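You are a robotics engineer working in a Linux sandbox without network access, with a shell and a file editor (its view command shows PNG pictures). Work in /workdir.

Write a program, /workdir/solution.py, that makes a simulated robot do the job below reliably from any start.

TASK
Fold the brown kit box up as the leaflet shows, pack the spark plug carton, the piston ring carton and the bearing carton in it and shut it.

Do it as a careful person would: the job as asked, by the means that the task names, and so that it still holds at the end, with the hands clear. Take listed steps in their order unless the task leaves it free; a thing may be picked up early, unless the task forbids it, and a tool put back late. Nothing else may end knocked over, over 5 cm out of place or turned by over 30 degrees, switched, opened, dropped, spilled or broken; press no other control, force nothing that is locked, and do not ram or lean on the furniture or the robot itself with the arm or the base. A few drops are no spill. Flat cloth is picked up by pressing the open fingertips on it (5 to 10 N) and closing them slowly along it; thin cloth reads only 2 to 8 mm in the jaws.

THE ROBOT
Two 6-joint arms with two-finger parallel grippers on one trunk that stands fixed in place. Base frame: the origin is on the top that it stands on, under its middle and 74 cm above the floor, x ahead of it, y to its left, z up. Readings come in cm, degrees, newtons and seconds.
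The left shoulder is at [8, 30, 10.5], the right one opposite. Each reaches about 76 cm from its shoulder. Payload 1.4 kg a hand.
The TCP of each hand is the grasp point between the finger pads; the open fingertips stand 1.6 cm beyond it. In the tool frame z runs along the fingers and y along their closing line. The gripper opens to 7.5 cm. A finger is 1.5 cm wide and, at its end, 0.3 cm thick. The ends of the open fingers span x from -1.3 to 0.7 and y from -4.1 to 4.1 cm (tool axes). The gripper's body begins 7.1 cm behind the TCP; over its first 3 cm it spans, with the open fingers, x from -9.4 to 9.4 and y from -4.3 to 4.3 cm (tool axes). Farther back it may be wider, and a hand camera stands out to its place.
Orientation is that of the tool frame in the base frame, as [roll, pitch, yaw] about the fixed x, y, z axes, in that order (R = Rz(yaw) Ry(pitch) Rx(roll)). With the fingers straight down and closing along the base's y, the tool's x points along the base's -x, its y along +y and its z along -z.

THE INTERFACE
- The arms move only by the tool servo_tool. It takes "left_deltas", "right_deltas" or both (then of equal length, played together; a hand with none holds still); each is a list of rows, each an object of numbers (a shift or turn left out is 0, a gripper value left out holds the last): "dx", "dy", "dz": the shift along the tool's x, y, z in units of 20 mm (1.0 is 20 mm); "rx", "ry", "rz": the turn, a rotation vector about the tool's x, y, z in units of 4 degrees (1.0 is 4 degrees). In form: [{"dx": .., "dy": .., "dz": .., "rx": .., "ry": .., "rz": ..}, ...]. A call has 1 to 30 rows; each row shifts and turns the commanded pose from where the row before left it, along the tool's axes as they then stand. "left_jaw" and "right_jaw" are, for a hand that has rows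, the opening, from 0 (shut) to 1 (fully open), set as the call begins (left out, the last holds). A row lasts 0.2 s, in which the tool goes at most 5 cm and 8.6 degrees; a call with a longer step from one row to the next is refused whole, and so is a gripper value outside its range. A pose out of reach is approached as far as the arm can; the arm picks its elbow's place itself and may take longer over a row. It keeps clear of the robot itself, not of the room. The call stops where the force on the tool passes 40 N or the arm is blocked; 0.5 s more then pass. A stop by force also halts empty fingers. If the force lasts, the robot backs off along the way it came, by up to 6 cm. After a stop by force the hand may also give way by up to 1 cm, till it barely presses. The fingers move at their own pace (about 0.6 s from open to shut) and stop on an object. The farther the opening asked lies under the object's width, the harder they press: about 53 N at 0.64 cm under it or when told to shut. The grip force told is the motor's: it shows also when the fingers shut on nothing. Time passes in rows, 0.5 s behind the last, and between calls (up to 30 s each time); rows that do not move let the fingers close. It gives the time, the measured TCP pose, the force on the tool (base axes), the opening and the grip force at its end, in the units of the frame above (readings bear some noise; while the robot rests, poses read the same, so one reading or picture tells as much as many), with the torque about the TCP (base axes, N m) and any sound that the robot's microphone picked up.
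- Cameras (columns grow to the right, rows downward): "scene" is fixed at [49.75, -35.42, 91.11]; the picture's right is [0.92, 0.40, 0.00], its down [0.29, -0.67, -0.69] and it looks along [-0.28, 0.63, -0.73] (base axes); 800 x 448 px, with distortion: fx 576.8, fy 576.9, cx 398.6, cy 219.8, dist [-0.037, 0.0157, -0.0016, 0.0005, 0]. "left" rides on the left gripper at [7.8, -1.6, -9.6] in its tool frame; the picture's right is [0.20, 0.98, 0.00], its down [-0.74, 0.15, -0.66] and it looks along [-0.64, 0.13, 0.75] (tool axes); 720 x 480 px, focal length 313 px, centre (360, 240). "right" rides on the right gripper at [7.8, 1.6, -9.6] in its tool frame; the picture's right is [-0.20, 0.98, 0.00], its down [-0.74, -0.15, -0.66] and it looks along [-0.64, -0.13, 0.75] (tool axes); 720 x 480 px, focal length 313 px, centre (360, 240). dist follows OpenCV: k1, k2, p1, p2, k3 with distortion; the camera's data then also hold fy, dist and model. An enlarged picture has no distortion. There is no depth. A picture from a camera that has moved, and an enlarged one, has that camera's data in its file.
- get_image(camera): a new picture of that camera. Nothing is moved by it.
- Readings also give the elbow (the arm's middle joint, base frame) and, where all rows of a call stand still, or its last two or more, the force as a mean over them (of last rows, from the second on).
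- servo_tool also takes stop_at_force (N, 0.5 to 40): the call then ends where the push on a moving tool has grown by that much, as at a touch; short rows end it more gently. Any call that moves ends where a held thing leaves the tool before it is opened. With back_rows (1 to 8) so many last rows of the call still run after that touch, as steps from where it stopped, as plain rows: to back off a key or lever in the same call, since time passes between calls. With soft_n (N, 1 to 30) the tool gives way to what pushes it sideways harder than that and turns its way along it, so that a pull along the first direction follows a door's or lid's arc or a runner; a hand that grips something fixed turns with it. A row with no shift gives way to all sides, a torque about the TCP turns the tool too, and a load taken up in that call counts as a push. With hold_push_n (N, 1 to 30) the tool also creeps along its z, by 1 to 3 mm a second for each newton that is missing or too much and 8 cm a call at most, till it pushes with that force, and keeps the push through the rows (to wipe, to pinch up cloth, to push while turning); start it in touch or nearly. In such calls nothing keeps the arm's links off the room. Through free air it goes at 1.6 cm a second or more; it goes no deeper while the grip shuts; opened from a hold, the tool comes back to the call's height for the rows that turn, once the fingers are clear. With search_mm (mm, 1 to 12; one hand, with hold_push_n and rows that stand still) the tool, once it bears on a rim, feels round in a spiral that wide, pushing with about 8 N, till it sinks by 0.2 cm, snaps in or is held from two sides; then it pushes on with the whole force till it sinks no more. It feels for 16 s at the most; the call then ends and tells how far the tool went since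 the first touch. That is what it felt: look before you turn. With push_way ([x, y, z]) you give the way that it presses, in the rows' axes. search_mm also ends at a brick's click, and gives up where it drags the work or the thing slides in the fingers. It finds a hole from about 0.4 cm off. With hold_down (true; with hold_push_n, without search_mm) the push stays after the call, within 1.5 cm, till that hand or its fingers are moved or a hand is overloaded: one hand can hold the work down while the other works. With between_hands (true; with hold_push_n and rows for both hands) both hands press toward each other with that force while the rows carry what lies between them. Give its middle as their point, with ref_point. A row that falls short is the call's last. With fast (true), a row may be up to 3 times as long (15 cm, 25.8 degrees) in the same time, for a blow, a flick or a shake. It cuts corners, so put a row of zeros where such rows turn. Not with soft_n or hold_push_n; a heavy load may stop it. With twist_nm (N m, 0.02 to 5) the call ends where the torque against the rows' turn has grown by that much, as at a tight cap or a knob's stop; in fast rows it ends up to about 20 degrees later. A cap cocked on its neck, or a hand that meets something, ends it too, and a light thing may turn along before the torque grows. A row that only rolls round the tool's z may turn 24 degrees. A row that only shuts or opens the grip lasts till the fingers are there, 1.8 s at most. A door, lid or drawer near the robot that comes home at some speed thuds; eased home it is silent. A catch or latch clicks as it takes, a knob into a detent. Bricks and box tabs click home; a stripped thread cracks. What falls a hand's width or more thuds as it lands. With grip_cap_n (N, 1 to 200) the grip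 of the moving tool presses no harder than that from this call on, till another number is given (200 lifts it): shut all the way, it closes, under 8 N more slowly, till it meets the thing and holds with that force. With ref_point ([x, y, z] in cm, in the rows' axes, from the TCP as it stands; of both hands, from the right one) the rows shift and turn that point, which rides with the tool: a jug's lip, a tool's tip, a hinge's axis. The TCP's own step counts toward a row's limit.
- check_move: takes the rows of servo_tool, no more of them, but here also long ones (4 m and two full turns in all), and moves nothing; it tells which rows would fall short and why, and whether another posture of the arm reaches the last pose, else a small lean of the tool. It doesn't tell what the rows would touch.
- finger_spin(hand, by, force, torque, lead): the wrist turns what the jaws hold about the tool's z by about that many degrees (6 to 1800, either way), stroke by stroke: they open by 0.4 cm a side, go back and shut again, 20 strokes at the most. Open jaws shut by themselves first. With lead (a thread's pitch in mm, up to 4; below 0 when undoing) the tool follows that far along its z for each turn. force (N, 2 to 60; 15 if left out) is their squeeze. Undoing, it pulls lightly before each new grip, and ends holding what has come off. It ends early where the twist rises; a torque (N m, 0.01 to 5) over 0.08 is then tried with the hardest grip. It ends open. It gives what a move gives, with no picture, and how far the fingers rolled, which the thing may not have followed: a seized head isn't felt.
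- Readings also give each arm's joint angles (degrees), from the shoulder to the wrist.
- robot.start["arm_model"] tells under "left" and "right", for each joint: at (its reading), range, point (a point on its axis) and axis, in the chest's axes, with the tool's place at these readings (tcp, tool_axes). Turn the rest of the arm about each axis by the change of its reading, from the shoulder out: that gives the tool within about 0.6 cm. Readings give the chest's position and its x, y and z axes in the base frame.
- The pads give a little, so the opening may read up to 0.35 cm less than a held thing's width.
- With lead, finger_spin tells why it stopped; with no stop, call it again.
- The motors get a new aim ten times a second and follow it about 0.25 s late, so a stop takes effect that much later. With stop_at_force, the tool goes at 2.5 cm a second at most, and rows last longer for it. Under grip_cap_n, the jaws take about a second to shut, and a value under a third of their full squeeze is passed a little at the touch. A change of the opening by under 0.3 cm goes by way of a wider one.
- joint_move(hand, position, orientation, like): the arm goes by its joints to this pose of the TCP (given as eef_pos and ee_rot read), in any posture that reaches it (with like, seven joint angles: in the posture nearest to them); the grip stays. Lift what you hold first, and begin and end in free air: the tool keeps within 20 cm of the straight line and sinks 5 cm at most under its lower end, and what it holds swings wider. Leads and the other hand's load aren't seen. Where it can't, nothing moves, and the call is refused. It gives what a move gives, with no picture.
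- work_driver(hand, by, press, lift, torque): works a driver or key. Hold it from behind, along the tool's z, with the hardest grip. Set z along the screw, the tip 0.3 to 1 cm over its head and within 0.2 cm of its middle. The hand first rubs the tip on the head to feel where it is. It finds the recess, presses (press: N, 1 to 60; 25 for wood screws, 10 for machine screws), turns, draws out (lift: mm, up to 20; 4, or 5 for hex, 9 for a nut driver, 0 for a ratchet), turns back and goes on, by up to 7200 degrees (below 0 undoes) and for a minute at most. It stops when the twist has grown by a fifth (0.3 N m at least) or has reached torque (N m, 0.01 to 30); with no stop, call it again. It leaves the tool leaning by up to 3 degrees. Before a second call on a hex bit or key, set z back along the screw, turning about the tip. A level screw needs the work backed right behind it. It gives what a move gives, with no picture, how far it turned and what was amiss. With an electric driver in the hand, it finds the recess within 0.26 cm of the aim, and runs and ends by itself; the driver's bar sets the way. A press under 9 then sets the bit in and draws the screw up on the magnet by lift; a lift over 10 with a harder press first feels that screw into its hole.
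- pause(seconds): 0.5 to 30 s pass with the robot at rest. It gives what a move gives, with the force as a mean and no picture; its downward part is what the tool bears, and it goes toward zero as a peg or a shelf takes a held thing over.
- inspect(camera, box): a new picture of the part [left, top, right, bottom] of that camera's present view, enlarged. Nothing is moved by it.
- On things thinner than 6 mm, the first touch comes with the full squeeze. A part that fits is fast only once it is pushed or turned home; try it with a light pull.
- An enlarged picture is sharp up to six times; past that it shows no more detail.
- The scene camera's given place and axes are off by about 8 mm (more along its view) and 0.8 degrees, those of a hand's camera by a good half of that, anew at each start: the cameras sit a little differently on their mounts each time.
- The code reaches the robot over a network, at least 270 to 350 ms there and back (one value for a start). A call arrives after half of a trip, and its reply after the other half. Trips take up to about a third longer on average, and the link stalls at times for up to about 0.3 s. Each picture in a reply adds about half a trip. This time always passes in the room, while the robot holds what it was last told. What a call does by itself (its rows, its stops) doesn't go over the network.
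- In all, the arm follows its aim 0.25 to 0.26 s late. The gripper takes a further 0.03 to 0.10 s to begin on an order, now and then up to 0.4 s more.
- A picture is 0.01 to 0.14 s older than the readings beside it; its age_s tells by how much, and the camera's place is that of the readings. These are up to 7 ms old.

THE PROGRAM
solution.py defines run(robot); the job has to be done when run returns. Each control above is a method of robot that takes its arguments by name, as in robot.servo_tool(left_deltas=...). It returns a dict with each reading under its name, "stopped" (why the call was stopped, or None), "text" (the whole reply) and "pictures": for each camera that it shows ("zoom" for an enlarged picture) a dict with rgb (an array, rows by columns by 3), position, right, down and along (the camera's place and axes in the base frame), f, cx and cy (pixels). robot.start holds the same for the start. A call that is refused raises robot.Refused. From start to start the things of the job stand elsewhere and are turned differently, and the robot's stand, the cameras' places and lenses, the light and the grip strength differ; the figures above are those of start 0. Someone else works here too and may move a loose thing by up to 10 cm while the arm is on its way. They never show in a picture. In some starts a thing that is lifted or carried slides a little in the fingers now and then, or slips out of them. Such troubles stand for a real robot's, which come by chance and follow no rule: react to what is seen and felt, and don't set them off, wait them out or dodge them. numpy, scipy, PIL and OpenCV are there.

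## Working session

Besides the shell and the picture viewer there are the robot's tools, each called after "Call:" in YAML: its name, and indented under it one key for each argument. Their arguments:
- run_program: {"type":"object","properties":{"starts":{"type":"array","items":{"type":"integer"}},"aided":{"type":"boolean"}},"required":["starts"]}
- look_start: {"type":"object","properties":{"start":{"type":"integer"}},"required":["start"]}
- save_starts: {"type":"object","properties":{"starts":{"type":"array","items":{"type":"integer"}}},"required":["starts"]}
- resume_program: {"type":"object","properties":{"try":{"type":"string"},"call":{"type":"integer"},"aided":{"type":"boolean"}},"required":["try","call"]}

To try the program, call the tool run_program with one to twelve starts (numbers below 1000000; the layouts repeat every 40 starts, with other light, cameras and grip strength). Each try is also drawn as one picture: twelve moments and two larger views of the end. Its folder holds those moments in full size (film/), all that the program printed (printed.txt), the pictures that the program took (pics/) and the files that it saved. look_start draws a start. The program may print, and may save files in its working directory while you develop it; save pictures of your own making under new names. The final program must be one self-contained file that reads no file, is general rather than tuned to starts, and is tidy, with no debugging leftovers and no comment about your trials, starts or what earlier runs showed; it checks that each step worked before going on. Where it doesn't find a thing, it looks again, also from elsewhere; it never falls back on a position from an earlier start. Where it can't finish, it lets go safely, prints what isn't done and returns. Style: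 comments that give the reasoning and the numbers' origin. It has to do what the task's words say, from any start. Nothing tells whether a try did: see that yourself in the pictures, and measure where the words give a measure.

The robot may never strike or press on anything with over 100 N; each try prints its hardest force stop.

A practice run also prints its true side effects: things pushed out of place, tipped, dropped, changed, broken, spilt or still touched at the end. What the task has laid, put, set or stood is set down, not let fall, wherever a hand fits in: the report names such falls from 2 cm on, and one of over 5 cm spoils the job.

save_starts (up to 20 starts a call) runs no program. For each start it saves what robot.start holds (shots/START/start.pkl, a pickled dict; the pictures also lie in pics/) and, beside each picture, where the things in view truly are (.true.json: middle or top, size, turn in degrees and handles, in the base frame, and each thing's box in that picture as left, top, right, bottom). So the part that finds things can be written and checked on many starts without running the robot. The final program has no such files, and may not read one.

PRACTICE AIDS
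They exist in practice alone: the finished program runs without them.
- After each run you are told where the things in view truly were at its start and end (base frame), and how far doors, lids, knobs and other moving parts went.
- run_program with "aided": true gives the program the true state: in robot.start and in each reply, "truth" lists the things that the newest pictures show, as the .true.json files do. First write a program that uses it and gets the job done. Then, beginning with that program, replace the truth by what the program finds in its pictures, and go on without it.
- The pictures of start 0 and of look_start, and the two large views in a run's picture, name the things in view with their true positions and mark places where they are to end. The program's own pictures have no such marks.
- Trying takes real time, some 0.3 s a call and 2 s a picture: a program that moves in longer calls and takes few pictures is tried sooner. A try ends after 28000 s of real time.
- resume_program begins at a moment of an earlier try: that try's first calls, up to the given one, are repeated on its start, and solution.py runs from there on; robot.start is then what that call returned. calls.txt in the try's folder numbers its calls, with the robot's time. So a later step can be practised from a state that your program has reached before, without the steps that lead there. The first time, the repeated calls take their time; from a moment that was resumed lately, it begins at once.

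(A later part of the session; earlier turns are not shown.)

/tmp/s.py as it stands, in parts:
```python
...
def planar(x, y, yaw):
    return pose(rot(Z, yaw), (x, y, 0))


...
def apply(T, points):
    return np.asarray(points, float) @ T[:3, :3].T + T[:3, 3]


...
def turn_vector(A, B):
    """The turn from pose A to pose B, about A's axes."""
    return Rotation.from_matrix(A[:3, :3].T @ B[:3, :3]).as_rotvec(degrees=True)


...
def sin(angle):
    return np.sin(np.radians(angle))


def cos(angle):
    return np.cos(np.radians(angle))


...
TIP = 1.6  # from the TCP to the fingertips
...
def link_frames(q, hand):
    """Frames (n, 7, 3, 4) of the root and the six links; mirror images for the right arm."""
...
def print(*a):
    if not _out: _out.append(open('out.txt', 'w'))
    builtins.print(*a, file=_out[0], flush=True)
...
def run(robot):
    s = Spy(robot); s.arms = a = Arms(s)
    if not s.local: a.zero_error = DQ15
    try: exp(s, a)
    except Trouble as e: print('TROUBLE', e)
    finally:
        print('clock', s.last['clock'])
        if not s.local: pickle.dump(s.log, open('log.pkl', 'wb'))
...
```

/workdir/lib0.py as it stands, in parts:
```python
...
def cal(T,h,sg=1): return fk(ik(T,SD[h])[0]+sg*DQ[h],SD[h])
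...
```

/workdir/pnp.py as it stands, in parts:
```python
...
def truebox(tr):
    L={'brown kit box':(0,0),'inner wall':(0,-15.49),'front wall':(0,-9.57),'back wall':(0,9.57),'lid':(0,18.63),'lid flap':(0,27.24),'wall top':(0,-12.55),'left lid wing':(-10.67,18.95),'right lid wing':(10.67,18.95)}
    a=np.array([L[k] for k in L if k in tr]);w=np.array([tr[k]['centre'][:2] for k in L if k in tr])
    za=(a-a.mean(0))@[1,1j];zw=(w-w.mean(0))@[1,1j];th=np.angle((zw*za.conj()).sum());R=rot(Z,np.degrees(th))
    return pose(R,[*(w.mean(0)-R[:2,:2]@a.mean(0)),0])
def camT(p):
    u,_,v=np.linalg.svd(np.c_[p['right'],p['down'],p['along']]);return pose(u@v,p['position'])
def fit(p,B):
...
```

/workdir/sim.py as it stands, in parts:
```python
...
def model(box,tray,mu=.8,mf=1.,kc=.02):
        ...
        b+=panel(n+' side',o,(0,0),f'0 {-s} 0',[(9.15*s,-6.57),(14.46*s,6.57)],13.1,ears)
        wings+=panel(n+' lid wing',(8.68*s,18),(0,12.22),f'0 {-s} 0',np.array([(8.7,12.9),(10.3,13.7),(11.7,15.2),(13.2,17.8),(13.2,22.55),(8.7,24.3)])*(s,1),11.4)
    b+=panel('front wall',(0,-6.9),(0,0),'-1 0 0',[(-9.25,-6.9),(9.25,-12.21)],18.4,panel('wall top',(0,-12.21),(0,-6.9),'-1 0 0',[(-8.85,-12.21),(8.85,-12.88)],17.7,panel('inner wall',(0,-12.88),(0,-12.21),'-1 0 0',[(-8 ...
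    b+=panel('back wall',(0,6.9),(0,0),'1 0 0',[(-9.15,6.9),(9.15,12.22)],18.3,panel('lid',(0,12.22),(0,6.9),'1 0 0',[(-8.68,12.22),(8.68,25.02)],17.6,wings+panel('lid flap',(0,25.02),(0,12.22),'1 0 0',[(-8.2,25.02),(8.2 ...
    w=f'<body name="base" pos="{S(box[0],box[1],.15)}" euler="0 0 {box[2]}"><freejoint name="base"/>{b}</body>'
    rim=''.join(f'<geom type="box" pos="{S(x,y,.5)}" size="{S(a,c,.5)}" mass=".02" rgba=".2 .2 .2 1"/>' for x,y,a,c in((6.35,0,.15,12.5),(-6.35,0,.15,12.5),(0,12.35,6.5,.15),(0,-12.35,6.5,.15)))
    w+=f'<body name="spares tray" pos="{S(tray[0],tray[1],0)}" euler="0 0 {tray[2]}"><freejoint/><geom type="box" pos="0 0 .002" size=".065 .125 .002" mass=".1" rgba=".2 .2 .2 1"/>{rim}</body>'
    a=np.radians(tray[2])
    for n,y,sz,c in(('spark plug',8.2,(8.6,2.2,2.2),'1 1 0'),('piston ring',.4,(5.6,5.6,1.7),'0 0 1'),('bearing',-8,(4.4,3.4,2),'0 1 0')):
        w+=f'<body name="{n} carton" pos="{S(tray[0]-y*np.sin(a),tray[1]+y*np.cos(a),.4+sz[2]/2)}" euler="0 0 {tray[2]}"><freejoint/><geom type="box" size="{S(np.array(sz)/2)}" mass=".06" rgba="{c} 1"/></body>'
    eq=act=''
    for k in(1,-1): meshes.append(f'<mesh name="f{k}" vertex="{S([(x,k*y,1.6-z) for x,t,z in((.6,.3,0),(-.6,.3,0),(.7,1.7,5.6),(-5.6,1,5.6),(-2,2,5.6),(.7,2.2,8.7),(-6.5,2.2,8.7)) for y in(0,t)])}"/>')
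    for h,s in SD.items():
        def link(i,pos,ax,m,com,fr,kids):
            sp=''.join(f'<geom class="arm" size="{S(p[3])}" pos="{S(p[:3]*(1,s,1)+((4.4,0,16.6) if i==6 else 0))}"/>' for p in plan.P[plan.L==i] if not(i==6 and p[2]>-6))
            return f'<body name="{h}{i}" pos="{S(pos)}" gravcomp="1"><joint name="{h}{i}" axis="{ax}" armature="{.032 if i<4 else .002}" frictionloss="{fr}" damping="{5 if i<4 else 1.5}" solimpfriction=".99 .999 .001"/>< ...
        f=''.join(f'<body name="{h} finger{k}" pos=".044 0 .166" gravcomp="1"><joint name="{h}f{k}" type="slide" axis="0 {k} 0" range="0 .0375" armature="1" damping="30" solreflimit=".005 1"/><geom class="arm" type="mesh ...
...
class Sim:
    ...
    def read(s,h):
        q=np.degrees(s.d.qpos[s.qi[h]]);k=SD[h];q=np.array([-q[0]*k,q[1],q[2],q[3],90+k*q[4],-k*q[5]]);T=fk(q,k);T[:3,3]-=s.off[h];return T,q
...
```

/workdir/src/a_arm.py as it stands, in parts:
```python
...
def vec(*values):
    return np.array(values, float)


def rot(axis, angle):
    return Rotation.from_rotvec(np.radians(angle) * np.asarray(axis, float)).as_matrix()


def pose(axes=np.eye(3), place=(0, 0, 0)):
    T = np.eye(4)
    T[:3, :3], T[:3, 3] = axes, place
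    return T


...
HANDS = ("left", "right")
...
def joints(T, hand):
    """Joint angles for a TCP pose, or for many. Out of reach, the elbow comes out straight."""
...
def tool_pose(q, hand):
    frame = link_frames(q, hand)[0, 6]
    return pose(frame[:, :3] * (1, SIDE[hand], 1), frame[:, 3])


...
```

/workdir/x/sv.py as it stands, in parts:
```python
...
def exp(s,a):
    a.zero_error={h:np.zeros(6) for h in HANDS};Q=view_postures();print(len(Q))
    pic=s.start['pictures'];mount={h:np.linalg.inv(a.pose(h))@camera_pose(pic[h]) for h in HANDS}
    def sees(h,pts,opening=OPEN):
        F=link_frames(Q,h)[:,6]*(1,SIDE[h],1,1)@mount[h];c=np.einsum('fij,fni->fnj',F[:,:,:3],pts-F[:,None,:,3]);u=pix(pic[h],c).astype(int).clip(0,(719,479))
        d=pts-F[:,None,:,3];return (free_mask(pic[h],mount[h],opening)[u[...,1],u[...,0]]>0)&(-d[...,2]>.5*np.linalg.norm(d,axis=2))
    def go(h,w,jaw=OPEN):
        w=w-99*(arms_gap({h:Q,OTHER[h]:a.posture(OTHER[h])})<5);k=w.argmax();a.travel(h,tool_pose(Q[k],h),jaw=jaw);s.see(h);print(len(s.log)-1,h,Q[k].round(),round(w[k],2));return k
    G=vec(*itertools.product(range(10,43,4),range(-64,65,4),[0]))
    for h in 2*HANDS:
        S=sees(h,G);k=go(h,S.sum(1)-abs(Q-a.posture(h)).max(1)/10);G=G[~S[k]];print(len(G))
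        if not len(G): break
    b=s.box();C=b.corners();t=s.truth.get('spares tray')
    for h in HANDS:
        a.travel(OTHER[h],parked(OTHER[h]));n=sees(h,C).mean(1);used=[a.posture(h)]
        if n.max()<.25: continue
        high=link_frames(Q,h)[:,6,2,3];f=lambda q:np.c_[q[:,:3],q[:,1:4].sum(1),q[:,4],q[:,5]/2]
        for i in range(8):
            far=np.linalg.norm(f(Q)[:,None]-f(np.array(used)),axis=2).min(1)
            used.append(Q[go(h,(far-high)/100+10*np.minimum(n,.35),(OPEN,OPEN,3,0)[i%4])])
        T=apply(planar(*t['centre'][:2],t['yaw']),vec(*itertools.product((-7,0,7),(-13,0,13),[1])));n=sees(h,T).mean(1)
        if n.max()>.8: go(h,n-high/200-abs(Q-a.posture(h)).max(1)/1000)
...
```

View /workdir/v/a.png

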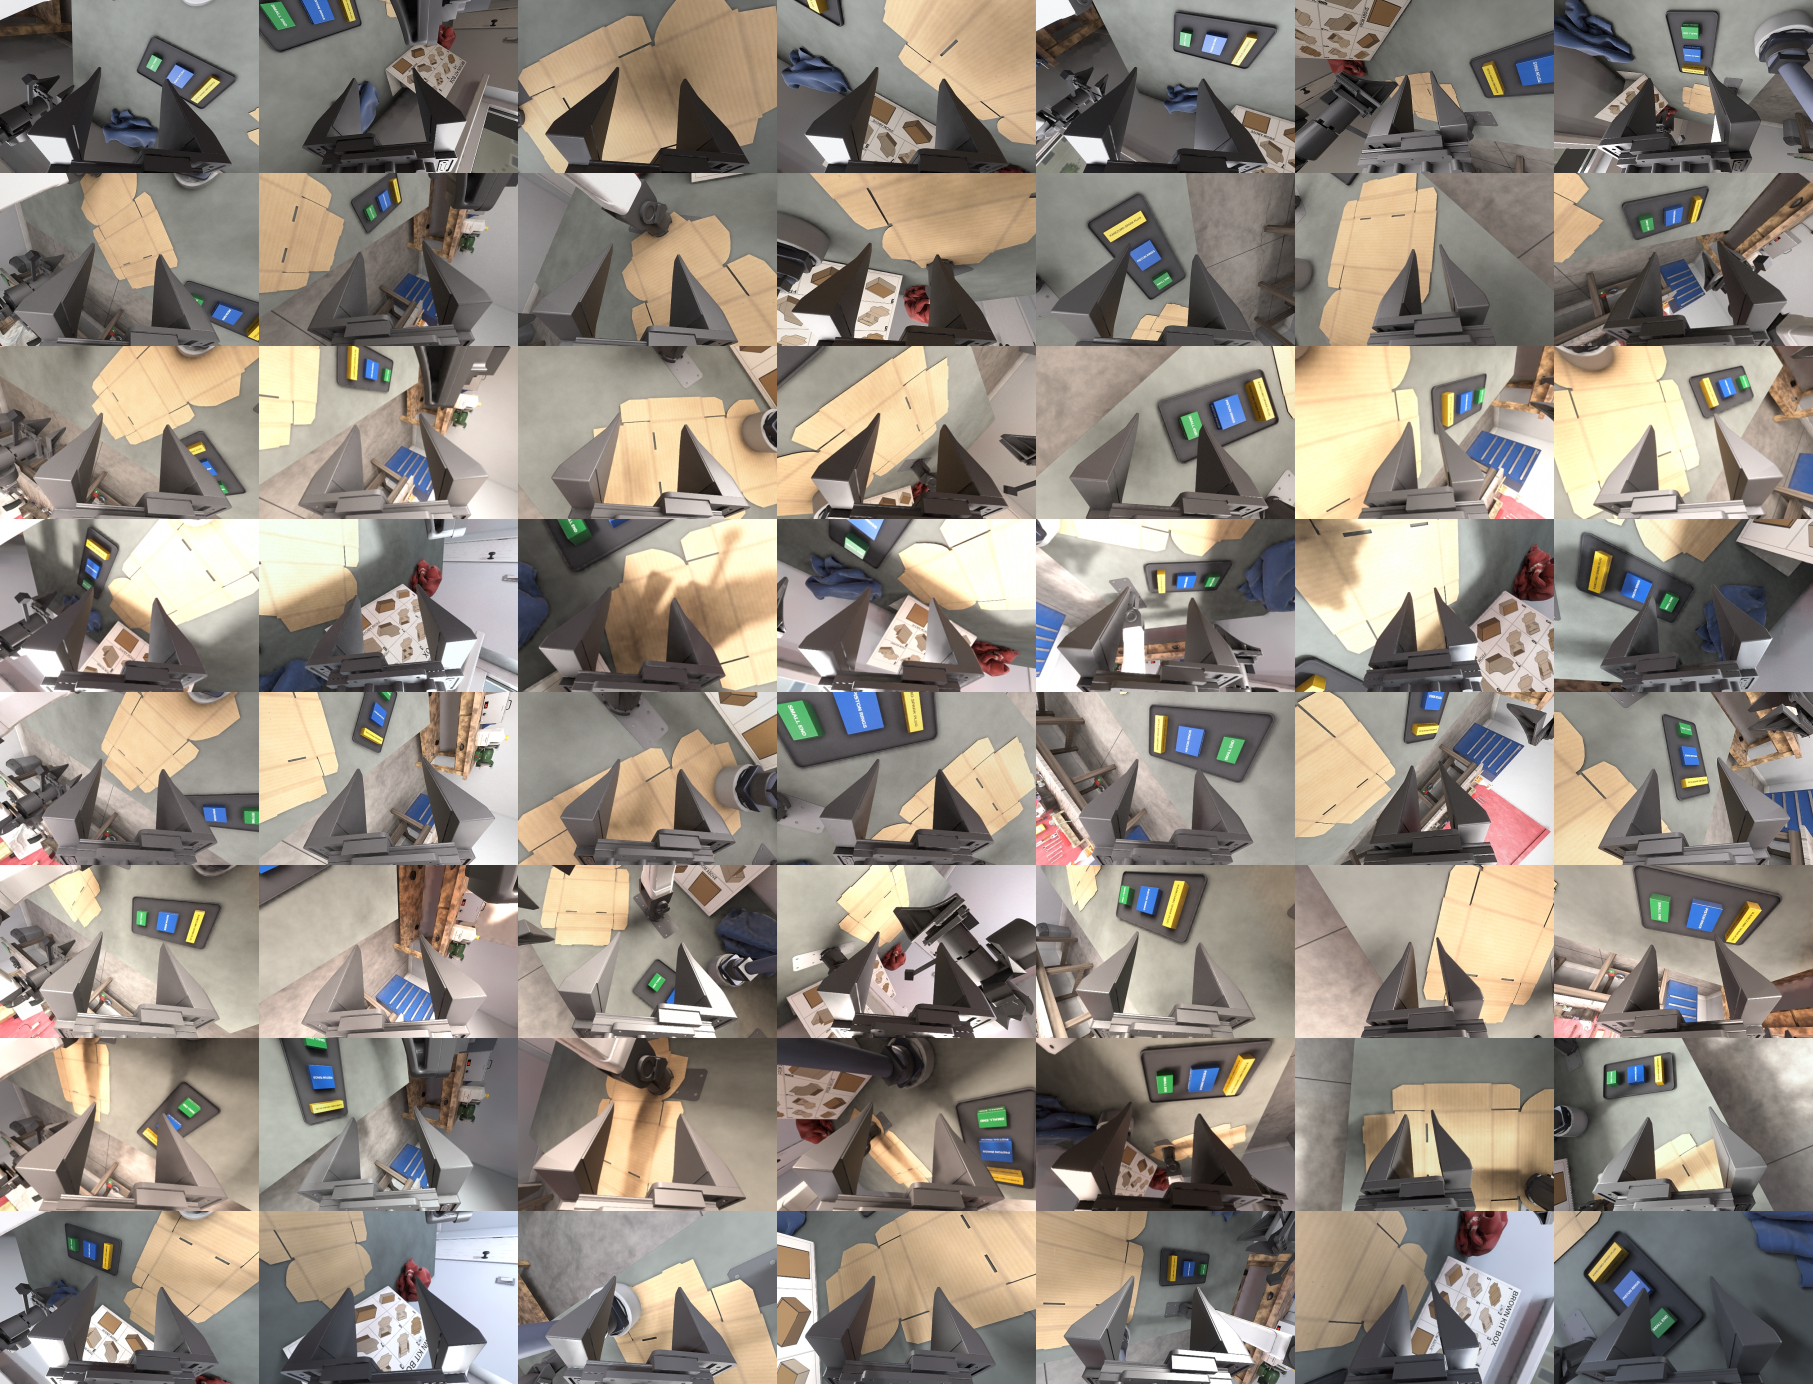

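```bash
cd /workdir && python3 - <<'E'
import re
s=open('src/a_arm.py').read()
s=s.replace("    return Rotation.from_rotvec(np.radians(angle) * np.asarray(axis, float)).as_matrix()","    return cv2.Rodrigues(np.radians(angle) * np.asarray(axis, float))[0]")
open('src/a_arm.py','w').write(s)
E
cat > cal1.py <<'E'
import pickle,glob,subprocess,sys,multiprocessing as mp
import pnp
exec(subprocess.run('cat src/[a-c]_*.py',shell=True,capture_output=True,text=True).stdout)
def one(d):
    L=pickle.load(open(d+'/log.pkl','rb'));tr={};out=[]
    for e in L: tr.update(e['truth'])
    B=pnp.truebox(tr);rp=lambda r,h:pose(Rotation.from_euler('xyz',r[h+'_ee_rot'],degrees=True).as_matrix(),r[h+'_eef_pos'])
    for h in HANDS:
        E=[(i,e) for i,e in enumerate(L) if h in e['pics'] and i];dq=np.zeros(6)
        for it in range(3):
            o=[]
            for i,e in E:
                p=dict(e['pics'][h]);T=rp(e['read'],h);M=np.linalg.inv(T)@pnp.camT(p);q=joints(T,h);C=tool_pose(q+dq,h)@M
                p.update(right=C[:3,0],down=C[:3,1],along=C[:3,2],position=C[:3,3]);C,n,err,u=pnp.fit(p,B)
                k=max(j for j in range(i) if h+'_deltas' in L[j]['args']);Tp=T;qs=[q]
                for r in L[k]['args'][h+'_deltas'][::-1][:8]:
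                    Tp=Tp@np.linalg.inv(pose(rot(vec(r['rx'],r['ry'],r['rz']),4),2*vec(r['dx'],r['dy'],r['dz'])));qs.append(joints(Tp,h))
                o.append(dict(i=i,h=h,q=q,M=M,C=C,n=n,err=err,dq=joints(C@np.linalg.inv(M),h)-q,qs=np.array(qs),qr=np.delete(e['read'][h+'_joint angles'],2),F=e['read'][h+'_contact_force'],Tq=e['read'][h+'_ft_torque']))
            g=sorted(o,key=lambda v:-v['n']/(v['err']+.2) if v['n'] else 0)[:5];dq=np.median([v['dq'] for v in g],0)
        out+=o
    return d,B,out
with mp.Pool(2) as p: R=p.map(one,sorted(glob.glob('runs/049*')))
pickle.dump(R,open('/tmp/cal.pkl','wb'));np.set_printoptions(precision=1,suppress=True,linewidth=200)
for d,B,o in R:
    for h in HANDS:
        g=[v for v in o if v['h']==h and v['n']>80 and v['err']<.6];D=np.array([v['dq'] for v in g]).reshape(-1,6);print(d[9:],h[0],len(g),sum(v['h']==h for v in o),np.median(D,0),D.std(0),np.abs([v['q']-v['qr'] for v in o if v['h']==h]).max(0))
E
time OMP_NUM_THREADS=1 python3 cal1.py 2>&1 | grep -v -i warn | tail -20
```

```text
  return _methods._mean(a, axis=axis, dtype=dtype,
  ret = ret.dtype.type(ret / rcount)
  return _methods._mean(a, axis=axis, dtype=dtype,
  ret = ret.dtype.type(ret / rcount)
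start14 l 9 11 [-0.5  1.2  0.2 -0.5 -0.3 -0.6] [0.9 1.4 1.6 1.2 0.5 1. ] [0.1 0.1 0.2 0.2 0.1 0.1]
start14 r 8 11 [ 1.9 -1.3  0.   1.2  3.3  4.3] [1.5 2.1 5.  3.3 0.8 1.6] [0.1 0.1 0.2 0.2 0.1 0.1]
start15 l 9 11 [-1.8  0.8  1.4 -0.4 -3.9 -3. ] [0.7 1.  1.7 1.  0.7 0.8] [0.1 0.1 0.2 0.3 0.1 0.1]
start15 r 10 11 [-0.2  0.3  0.3  0.3 -0.1 -2.9] [0.9 0.8 0.8 0.6 0.5 0.9] [0.1 0.1 0.1 0.2 0.1 0.1]
start2 l 9 11 [-1.1  1.7 -0.5  1.2 -0.1  1.5] [1.1 1.6 2.5 1.6 1.  1. ] [0.1 0.1 0.2 0.2 0.1 0.1]
start2 r 6 11 [ 2.2 -1.3  1.2 -4.   1.6 -0.3] [2.2 1.3 1.2 2.1 0.8 2.8] [0.1 0.1 0.1 0.1 0.1 0.1]
start24 l 5 11 [ 0.6 -0.4  0.9  0.4  2.4  1.6] [0.3 1.3 2.3 1.3 0.5 0.3] [0.1 0.1 0.2 0.2 0.1 0.1]
start24 r 6 11 [-0.9 -0.5  0.5  2.2  0.3 -1. ] [10.1  8.3  5.5  3.7 14.7  8.8] [0.1 0.1 0.2 0.2 0.1 0.1]
start29 l 9 11 [ 1.7 -1.1  0.1 -1.5  1.7  3.1] [1.6 1.3 1.8 1.7 1.2 2. ] [0.1 0.1 0.2 0.2 0.1 0.2]
start29 r 10 11 [-2.   1.5 -1.3  1.9  0.5  1.5] [1.4 1.3 1.9 2.7 1.7 1.5] [0.1 0.1 0.2 0.2 0.1 0.1]
start31 l 9 11 [ 2.3 -1.6  0.4 -3.8  3.3  2.2] [1.3 1.6 1.7 1.5 1.2 1.5] [0.1 0.2 0.3 0.3 0.1 0.2]
start31 r 8 11 [ 0.6 -0.7  0.9 -0.3 -0.7 -4.6] [0.7 0.7 0.6 0.4 0.6 0.8] [0.1 0.1 0.2 0.2 0.1 0.3]
start4 l 8 11 [ 0.1  1.8 -1.8  1.3 -0.4 -5.8] [2.3 3.6 8.8 7.9 2.2 3.5] [0.1 0.1 0.3 0.3 0.1 0.1]
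start4 r 7 11 [-0.2  1.1 -0.9  0.9 -1.   1.4] [1.7 2.5 3.  1.5 0.8 1.5] [0.1 0.1 0.3 0.2 0.1 0.2]
start7 l 10 11 [ 0.5  0.6 -0.1  0.7  1.9  1.7] [0.5 0.7 1.  0.7 0.6 0.5] [0.1 0.1 0.3 0.2 0.  0.1]
start7 r 9 11 [-0.7  2.7  0.2  1.6 -0.2 -2.6] [1.4 1.4 2.2 1.8 1.2 1.7] [0.1 0.1 0.1 0.2 0.1 0.2]
real	1m2.841s
user	1m58.251s
sys	0m3.094s
```

```bash
cd /workdir && cat > cal2.py <<'E'
import pickle,glob,subprocess,sys,multiprocessing as mp
exec(subprocess.run('cat src/[a-c]_*.py',shell=True,capture_output=True,text=True).stdout)
R=pickle.load(open('/tmp/cal.pkl','rb'));np.set_printoptions(precision=2,suppress=True,linewidth=220)
def grav(q):
    def U(q):
        F=link_frames(q,'left')[0];return sum(m*9.81*(F[i]@vec(*c,1))[2]/100 for i,m,c in((2,1.4,(0,0,13)),(3,1,(-5,0,12)),(4,.45,(-4,0,6)),(5,.4,(0,0,1)),(6,.8,(-4,0,-9))))
    return np.array([-(U(q+.01*e)-U(q))/np.radians(.01) for e in np.eye(6)])
def sgn(v):
    s=np.zeros(6)
    for a,b in zip(v['qs'][::-1],v['qs'][-2::-1]): s=np.clip(s+(b-a),-1,1)
    return s
PR=dict(z=[3]*6,m=[.4,.4,.5,.4,.4,.4],b=[.5,.5,.5,1,1,1],s=[.5]*6,g=[.01,.3,.3,1,1,1],k=[1.5]*6,t=[.5]*6,c=[1.5]*6)
def err(v,x):
    q=v['q'];dq=x['z']+x.get('s',0)*v['s']+x.get('g',0)*(v['g']-vec(0,5,6,.7,0,0))+x.get('k',0)*sin(q-vec(20,20,90,60,90,0))+x.get('c',0)*(cos(q-vec(20,20,90,60,90,0))-1)+x.get('t',0)*np.tanh(v['g']/.05)*(0,0,0,1,1,1)
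    P=lambda a:pose(rot(a[3:],1),a[:3]);m=P(x['m']);T=P(x.get('b',np.zeros(6)))@tool_pose(q+dq,v['h']);Tt=v['C']@np.linalg.inv(v['M']@m)
    return np.r_[apply(Tt,TIP*Z)-apply(T,TIP*Z),turn_vector(T,Tt)]
def solve(g,model):
    un=lambda x:{k:x[6*i:6*i+6]*PR[k] for i,k in enumerate(model)}
    return un(least_squares(lambda x:np.r_[np.ravel([err(v,un(x))/[.1,.1,.1,.3,.3,.3] for v in g]),x*.7],np.zeros(6*len(model)),loss='soft_l1',max_nfev=12).x)
A=[]
for d,B,o in R:
    for h in HANDS:
        g=[v for v in o if v['h']==h and v['n']>130 and v['err']<.45 and np.linalg.norm(v['C'][:2,3]-B[:2,3])<38]
        for v in g: v['g']=grav(v['q']);v['s']=sgn(v)
        if len(g)>=7: A.append((d[9:]+h[0],g))
def one(model):
    X_=[solve(g,model) for n,g in A];E=np.array([err(v,x) for (n,g),x in zip(A,X_) for v in g]);return model,X_,np.median(abs(E),0)*1.5
print([(n,len(g)) for n,g in A])
with mp.Pool(2) as p:
    for model,X_,e in p.imap(one,sys.argv[1:]):
        print(model,e)
for (n,g),x in zip(A,X_): print(n,*[f'{k}{v.round(1)}' for k,v in x.items()])
E
time OMP_NUM_THREADS=1 python3 cal2.py zm zmb zms zmg zmk zmt zmkc zmbk zmbks
```

```text
[('start14l', 8), ('start15l', 8), ('start15r', 9), ('start2l', 7), ('start29l', 7), ('start29r', 7), ('start31r', 7), ('start7l', 10), ('start7r', 7)]
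zm [0.18 0.15 0.13 0.42 0.5  0.23]
zmb [0.07 0.09 0.07 0.25 0.23 0.22]
zms [0.14 0.1  0.12 0.33 0.49 0.18]
zmg [0.15 0.13 0.13 0.32 0.36 0.22]
zmk [0.2  0.12 0.11 0.44 0.35 0.21]
zmt [0.19 0.12 0.14 0.42 0.38 0.15]
zmkc [0.17 0.09 0.08 0.42 0.33 0.14]
zmbk [0.05 0.05 0.05 0.17 0.17 0.15]
zmbks [0.04 0.03 0.05 0.15 0.15 0.08]
start14l z[-1.2  0.3  0.6  0.1  0.1 -0.7] m[-0.4 -0.   0.2 -0.2 -0.1  0. ] b[ 0.4 -0.2 -0.  -0.3 -0.7 -0.7] k[-0.3  1.  -0.6  1.1  0.3  0.2] s[-0.1 -0.3  0.9  0.2 -0.   0. ]
start15l z[-1.3  0.1  0.2  1.5 -3.7 -2.4] m[ 0.3 -0.4  0.5  0.4 -0.1 -0.1] b[ 0.4  0.3 -0.2 -0.  -0.3 -0.4] k[-0.2  0.6 -0.  -0.3 -0.3 -0.3] s[-0.1 -0.2 -0.2  0.1 -0.   0.3]
start15r z[-0.9  0.1  1.2  0.1 -0.8 -2.6] m[-0.3 -0.1 -0.3  0.   0.   0.1] b[ 0.4  0.2 -0.4 -0.2 -0.8  0.7] k[ 0.1  1.1 -0.1 -0.5 -0.3 -0. ] s[-0.2 -0.3 -0.1 -0.2  0.  -0. ]
start2l z[-0.7  0.2  0.1  2.8 -0.   3. ] m[-0.6 -0.1  0.3  0.2  0.1  0.2] b[ 0.6  0.3 -0.4 -0.  -0.6 -0.9] k[-0.3 -0.  -0.3 -0.6 -0.1  0. ] s[-0.1  0.  -0.  -0.1 -0.1 -0. ]
start29l z[ 0.8  0.4  0.4 -2.7  0.3  1.6] m[-0.4 -0.1 -0.6 -0.4  0.3  0.4] b[-0.4 -0.  -0.1  0.1 -0.8  0.8] k[-0.1 -0.3 -0.3 -0.7 -0.6  0.2] s[-0.1  0.2 -0.  -0.1 -0.  -0.1]
start29r z[-0.7  0.3  0.7  2.5  0.5  3.7] m[-0.1 -0.   0.1 -0.2  0.2  0.3] b[ 0.8 -0.3 -0.1  0.3 -0.6  1.2] k[-0.2 -0.1 -0.5 -1.3 -1.   0.1] s[-0.1 -0.1 -0.  -0.   0.3 -0. ]
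start31r z[-0.3  0.7 -0.8  0.9 -0.  -5.2] m[ 0.1 -0.4 -0.1  0.  -0.1 -0.2] b[ 0.1  0.3 -0.6  0.1 -1.1  0.4] k[-0.   0.6  0.3 -0.4 -0.4 -0.2] s[-0.2 -0.2  0.1 -0.  -0.  -0.2]
start7l z[-0.2  0.8  0.   1.1  0.7  1.9] m[-0.1  0.2  0.1  0.2  0.3  0.2] b[ 0.3  0.  -0.5  0.1 -1.4 -0.6] k[-0.1  0.5 -0.2 -0.7 -0.4 -0.3] s[-0.1 -0.2 -0.  -0.  -0.   0.2]
start7r z[-1.2  1.4 -0.2  3.2 -0.9 -1.5] m[ 0.6 -0.1  0.6  0.1  0.1 -0.1] b[ 0.7 -0.1 -0.3  0.2 -1.1  1.1] k[-0.1 -0.2 -0.3 -1.3 -0.5 -0.3] s[-0.   0.2 -0.3  0.1 -0.2  0.1]
real	0m53.114s
user	1m31.682s
sys	0m0.089s
```

```bash
cd /workdir && sed '/^def one(model)/,$d' cal2.py > /tmp/c3.py && cat >> /tmp/c3.py <<'E'
# linearise, then compare models by leave-one-out
keys='zmbsgktc';lin=[]
for n,g in A:
    x0=solve(g,'zmb');f=lambda x:np.ravel([err(v,{k:x[6*i:6*i+6] for i,k in enumerate(keys)}) for v in g]);v0=np.r_[x0['z'],x0['m'],x0['b'],np.zeros(30)];r=f(v0)
    J=np.array([(f(v0+.01*e)-r)/.01 for e in np.eye(48)]).T;lin.append((-J,r-J@v0))
pickle.dump(lin,open('/tmp/lin.pkl','wb'))
E
OMP_NUM_THREADS=1 python3 /tmp/c3.py; cat > /tmp/c4.py <<'E'
import pickle,numpy as np
from scipy.linalg import block_diag
np.set_printoptions(precision=2,suppress=True,linewidth=220)
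lin=pickle.load(open('/tmp/lin.pkl','rb'));keys='zmbsgktc';y=np.concatenate([r for J,r in lin]);JJ=np.vstack([J for J,r in lin])
def ev(name,own,sh):
    so,ss=[np.concatenate([np.broadcast_to(d.get(k,0),6) for k in keys])**2 for d in(own,sh)]
    K=block_diag(*[J*so@J.T for J,r in lin])+JJ*ss@JJ.T+block_diag(*[j[:,:6]*.15**2@j[:,:6].T+np.diag([.05,.05,.05,.15,.15,.15])**2 for j in JJ.reshape(-1,6,48)])
    Ki=np.linalg.inv(K);a=Ki@y;E=np.array([np.linalg.solve(Ki[i:i+6,i:i+6],a[i:i+6]) for i in range(0,len(y),6)]);x=(ss*(JJ.T@a)).reshape(-1,6)
    print(name,'nll %.0f'%(.5*y@a+.5*np.linalg.slogdet(K)[1]),np.sqrt((E**2).mean(0)),*[f'{k}{x[keys.index(k)]}' for k in sh])
z=[1,1,1,2,2,3];m=[.35,.35,.35,.3,.3,.3];bt=[.6,.6,.6,0,0,0]
ev('zm',dict(z=z,m=m),{})
ev('zmb',dict(z=z,m=m,b=.6),{})
ev('zm bt',dict(z=z,m=m,b=bt),{})
ev('zm bt+b',dict(z=z,m=m,b=bt),dict(b=1))
ev('zm+g',dict(z=z,m=m),dict(g=1))
ev('zm+gs',dict(z=z,m=m),dict(g=1,s=.3))
ev('zm bt+g',dict(z=z,m=m,b=bt),dict(g=1))
ev('zm b+g',dict(z=z,m=m,b=.5),dict(g=1))
ev('zm bt+gs',dict(z=z,m=m,b=bt),dict(g=1,s=.3))
ev('zm bt+gst',dict(z=z,m=m,b=bt),dict(g=1,s=.3,t=.3))
ev('zm bt g+gst',dict(z=z,m=m,b=bt,g=[0,.07,.07,.2,.2,.2]),dict(g=1,s=.3,t=.3))
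ev('zm bt k+gst',dict(z=z,m=m,b=bt,k=.3),dict(g=1,s=.3,t=.3))
ev('zm bt+gstk',dict(z=z,m=m,b=bt),dict(g=1,s=.3,t=.3,k=.5))
E
python3 /tmp/c4.py
```

```text
zm nll 641 [0.34 0.3  0.27 0.64 0.81 0.41]
zmb nll -94 [0.2  0.19 0.18 0.46 0.51 0.36]
zm bt nll 37 [0.23 0.21 0.26 0.49 0.59 0.39]
zm bt+b nll -94 [0.21 0.21 0.17 0.43 0.48 0.32] b[ 0.64  0.06 -0.19  0.04 -0.84  0.25]
zm+g nll 602 [0.31 0.3  0.27 0.67 0.79 0.38] g[-0.    0.05  0.38  0.11  0.13  0.49]
zm+gs nll 578 [0.31 0.28 0.28 0.66 0.81 0.42] g[-0.    0.05  0.39  0.1   0.06  0.92] s[-0.21  0.01 -0.03  0.04 -0.04  0.09]
zm bt+g nll -0 [0.22 0.2  0.23 0.49 0.55 0.33] g[-0.    0.05  0.21  0.33  0.01  0.68]
zm b+g nll -142 [0.18 0.17 0.15 0.41 0.45 0.3 ] g[-0.    0.06  0.13  0.43  0.61  0.12]
zm bt+gs nll 6 [0.22 0.2  0.24 0.49 0.56 0.34] g[-0.    0.05  0.22  0.32  0.05  0.72] s[-0.1   0.02 -0.03  0.01  0.02 -0.  ]
zm bt+gst nll -3 [0.22 0.2  0.24 0.46 0.55 0.33] g[-0.    0.05  0.23  0.17 -0.55  0.14] s[-0.09  0.02 -0.03  0.    0.03  0.01] t[0.   0.   0.   0.16 0.23 0.18]
zm bt g+gst nll -9 [0.22 0.22 0.28 0.5  0.54 0.34] g[-0.    0.04  0.21  0.22 -0.57  0.15] s[-0.09  0.02 -0.02  0.01  0.02  0.02] t[0.   0.   0.   0.14 0.22 0.21]
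zm bt k+gst nll -1 [0.23 0.24 0.28 0.5  0.55 0.39] g[-0.    0.05  0.22  0.18 -0.53  0.15] s[-0.1   0.02 -0.03  0.01  0.01  0.02] t[0.   0.   0.   0.15 0.21 0.21]
zm bt+gstk nll 3 [0.22 0.2  0.24 0.47 0.55 0.33] g[-0.    0.11  0.2   0.22 -0.32  0.16] s[-0.09  0.03 -0.02  0.01  0.03  0.  ] t[0.   0.   0.   0.15 0.24 0.22] k[-0.04 -0.58 -0.03  0.06  0.16  0.03]
```

```bash
cd /workdir; python3 - <<'E'
import pickle,cv2,numpy as np,glob
rows=[]
for d in sorted(glob.glob('/workdir/runs/049*'))[1:6:2]:
    L=pickle.load(open(d+'/log.pkl','rb'));r=[]
    for h in('left','right'):
        P=[e['pics'][h]['rgb'] for e in L if h in e['pics'] and e['read'][h+'_opening']>7]
        G=[np.hypot(*np.gradient(cv2.GaussianBlur(np.log(p.mean(2)+10),(0,0),.8))) for p in P];g=np.median(G,0)
        r+=[cv2.cvtColor((g*1500).clip(0,255).astype('u1'),8)[150:400,130:590],P[3][150:400,130:590,::-1]]
    rows.append(np.hstack(r))
cv2.imwrite('/workdir/v/a.png',np.vstack(rows))
E
```

```text
(no output)
```

View /workdir/v/a.png

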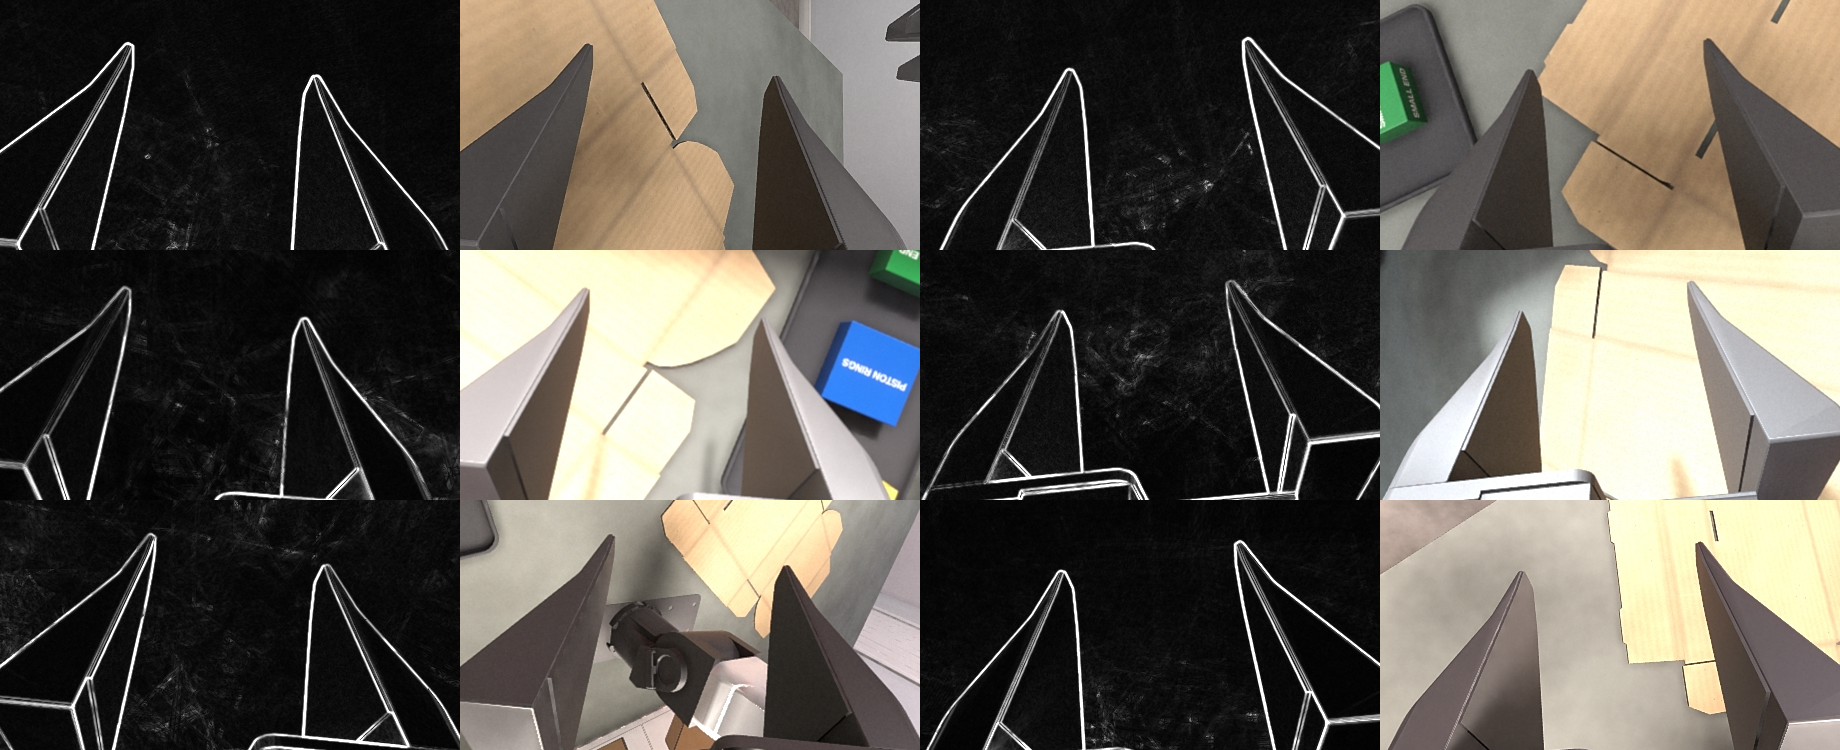

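```bash
cd /workdir && cat > /tmp/c5.py <<'E'
import pickle,glob,subprocess,sys
sys.path.insert(0,'.');import pnp
exec(subprocess.run('cat src/[a-c]_*.py',shell=True,capture_output=True,text=True).stdout)
R=pickle.load(open('/tmp/cal.pkl','rb'));np.set_printoptions(precision=2,suppress=True,linewidth=220);ims=[];ims2=[]
G=vec(*itertools.product(np.arange(8,40,.5),np.arange(-35,35,.5),[0.]))
for d,B,o in R:
    L=pickle.load(open(d+'/log.pkl','rb'));tr={}
    for e in L: tr.update(e['truth'])
    loc=apply(np.linalg.inv(B),G);sd=np.array([cv2.pointPolygonTest(pnp.OUT.astype('f4'),tuple(p[:2]),True) for p in loc]);t=tr['spares tray'];tl=abs(apply(np.linalg.inv(planar(*t['centre'][:2],t['yaw'])),G))[:,:2]
    S=[(G[(sd<-1)&(tl>(9,15)).any(1)],(128,128,128)),(G[sd>1],(0,0,255)),(G[(tl<(6,12)).all(1)&(tl[:,0]>5.3)]+.5*Z,(255,0,255))]
    for n,c in(('spark plug',(0,255,255)),('piston ring',(255,100,0)),('bearing',(0,255,0))):
        t=tr[n+' carton'];S.append((apply(planar(*t['centre'][:2],t['yaw']),np.random.uniform(-.4,.4,(60,3))*(1,1,0)*t['size']+t['foot_top_z'][1]*Z),c))
    im=np.zeros((330,440,3),'u1');im2=im.copy()
    for v in o:
        if v['n']<100 or v['err']>.5: continue
        p=L[v['i']]['pics'][v['h']];rgb=cv2.GaussianBlur(p['rgb'].astype('f4'),(0,0),1)
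        for P,c in S:
            q=apply(np.linalg.inv(v['C']),P);u=(q[:,:2]/np.maximum(q[:,2:],.1)*p['f']+(360,240)).astype(int);u=u[(u>0).all(1)&(u<(720,175)).all(1)];r,g,b=rgb[u[:,1],u[:,0]].T;s=r+g+b+10
            im[(329-(r+g+b)/3*1.25).astype(int),(200+(r-b)/s*400).clip(0,439).astype(int)]=c
            im2[(130-(r-g)/s*700).clip(0,329).astype(int),(200+(r-b)/s*400).clip(0,439).astype(int)]=c
    for i in(im,im2): i[::8,40::40]=255
    im2[60::70,::8]=255;cv2.putText(im,d[9:],(3,14),0,.5,(255,255,255),1);ims.append(im);ims2.append(im2)
cv2.imwrite('v/a.png',np.vstack([np.hstack(k[i:i+4]) for k in(ims,ims2) for i in(0,4)]))
E
python3 /tmp/c5.py
```

```text
(no output)
```

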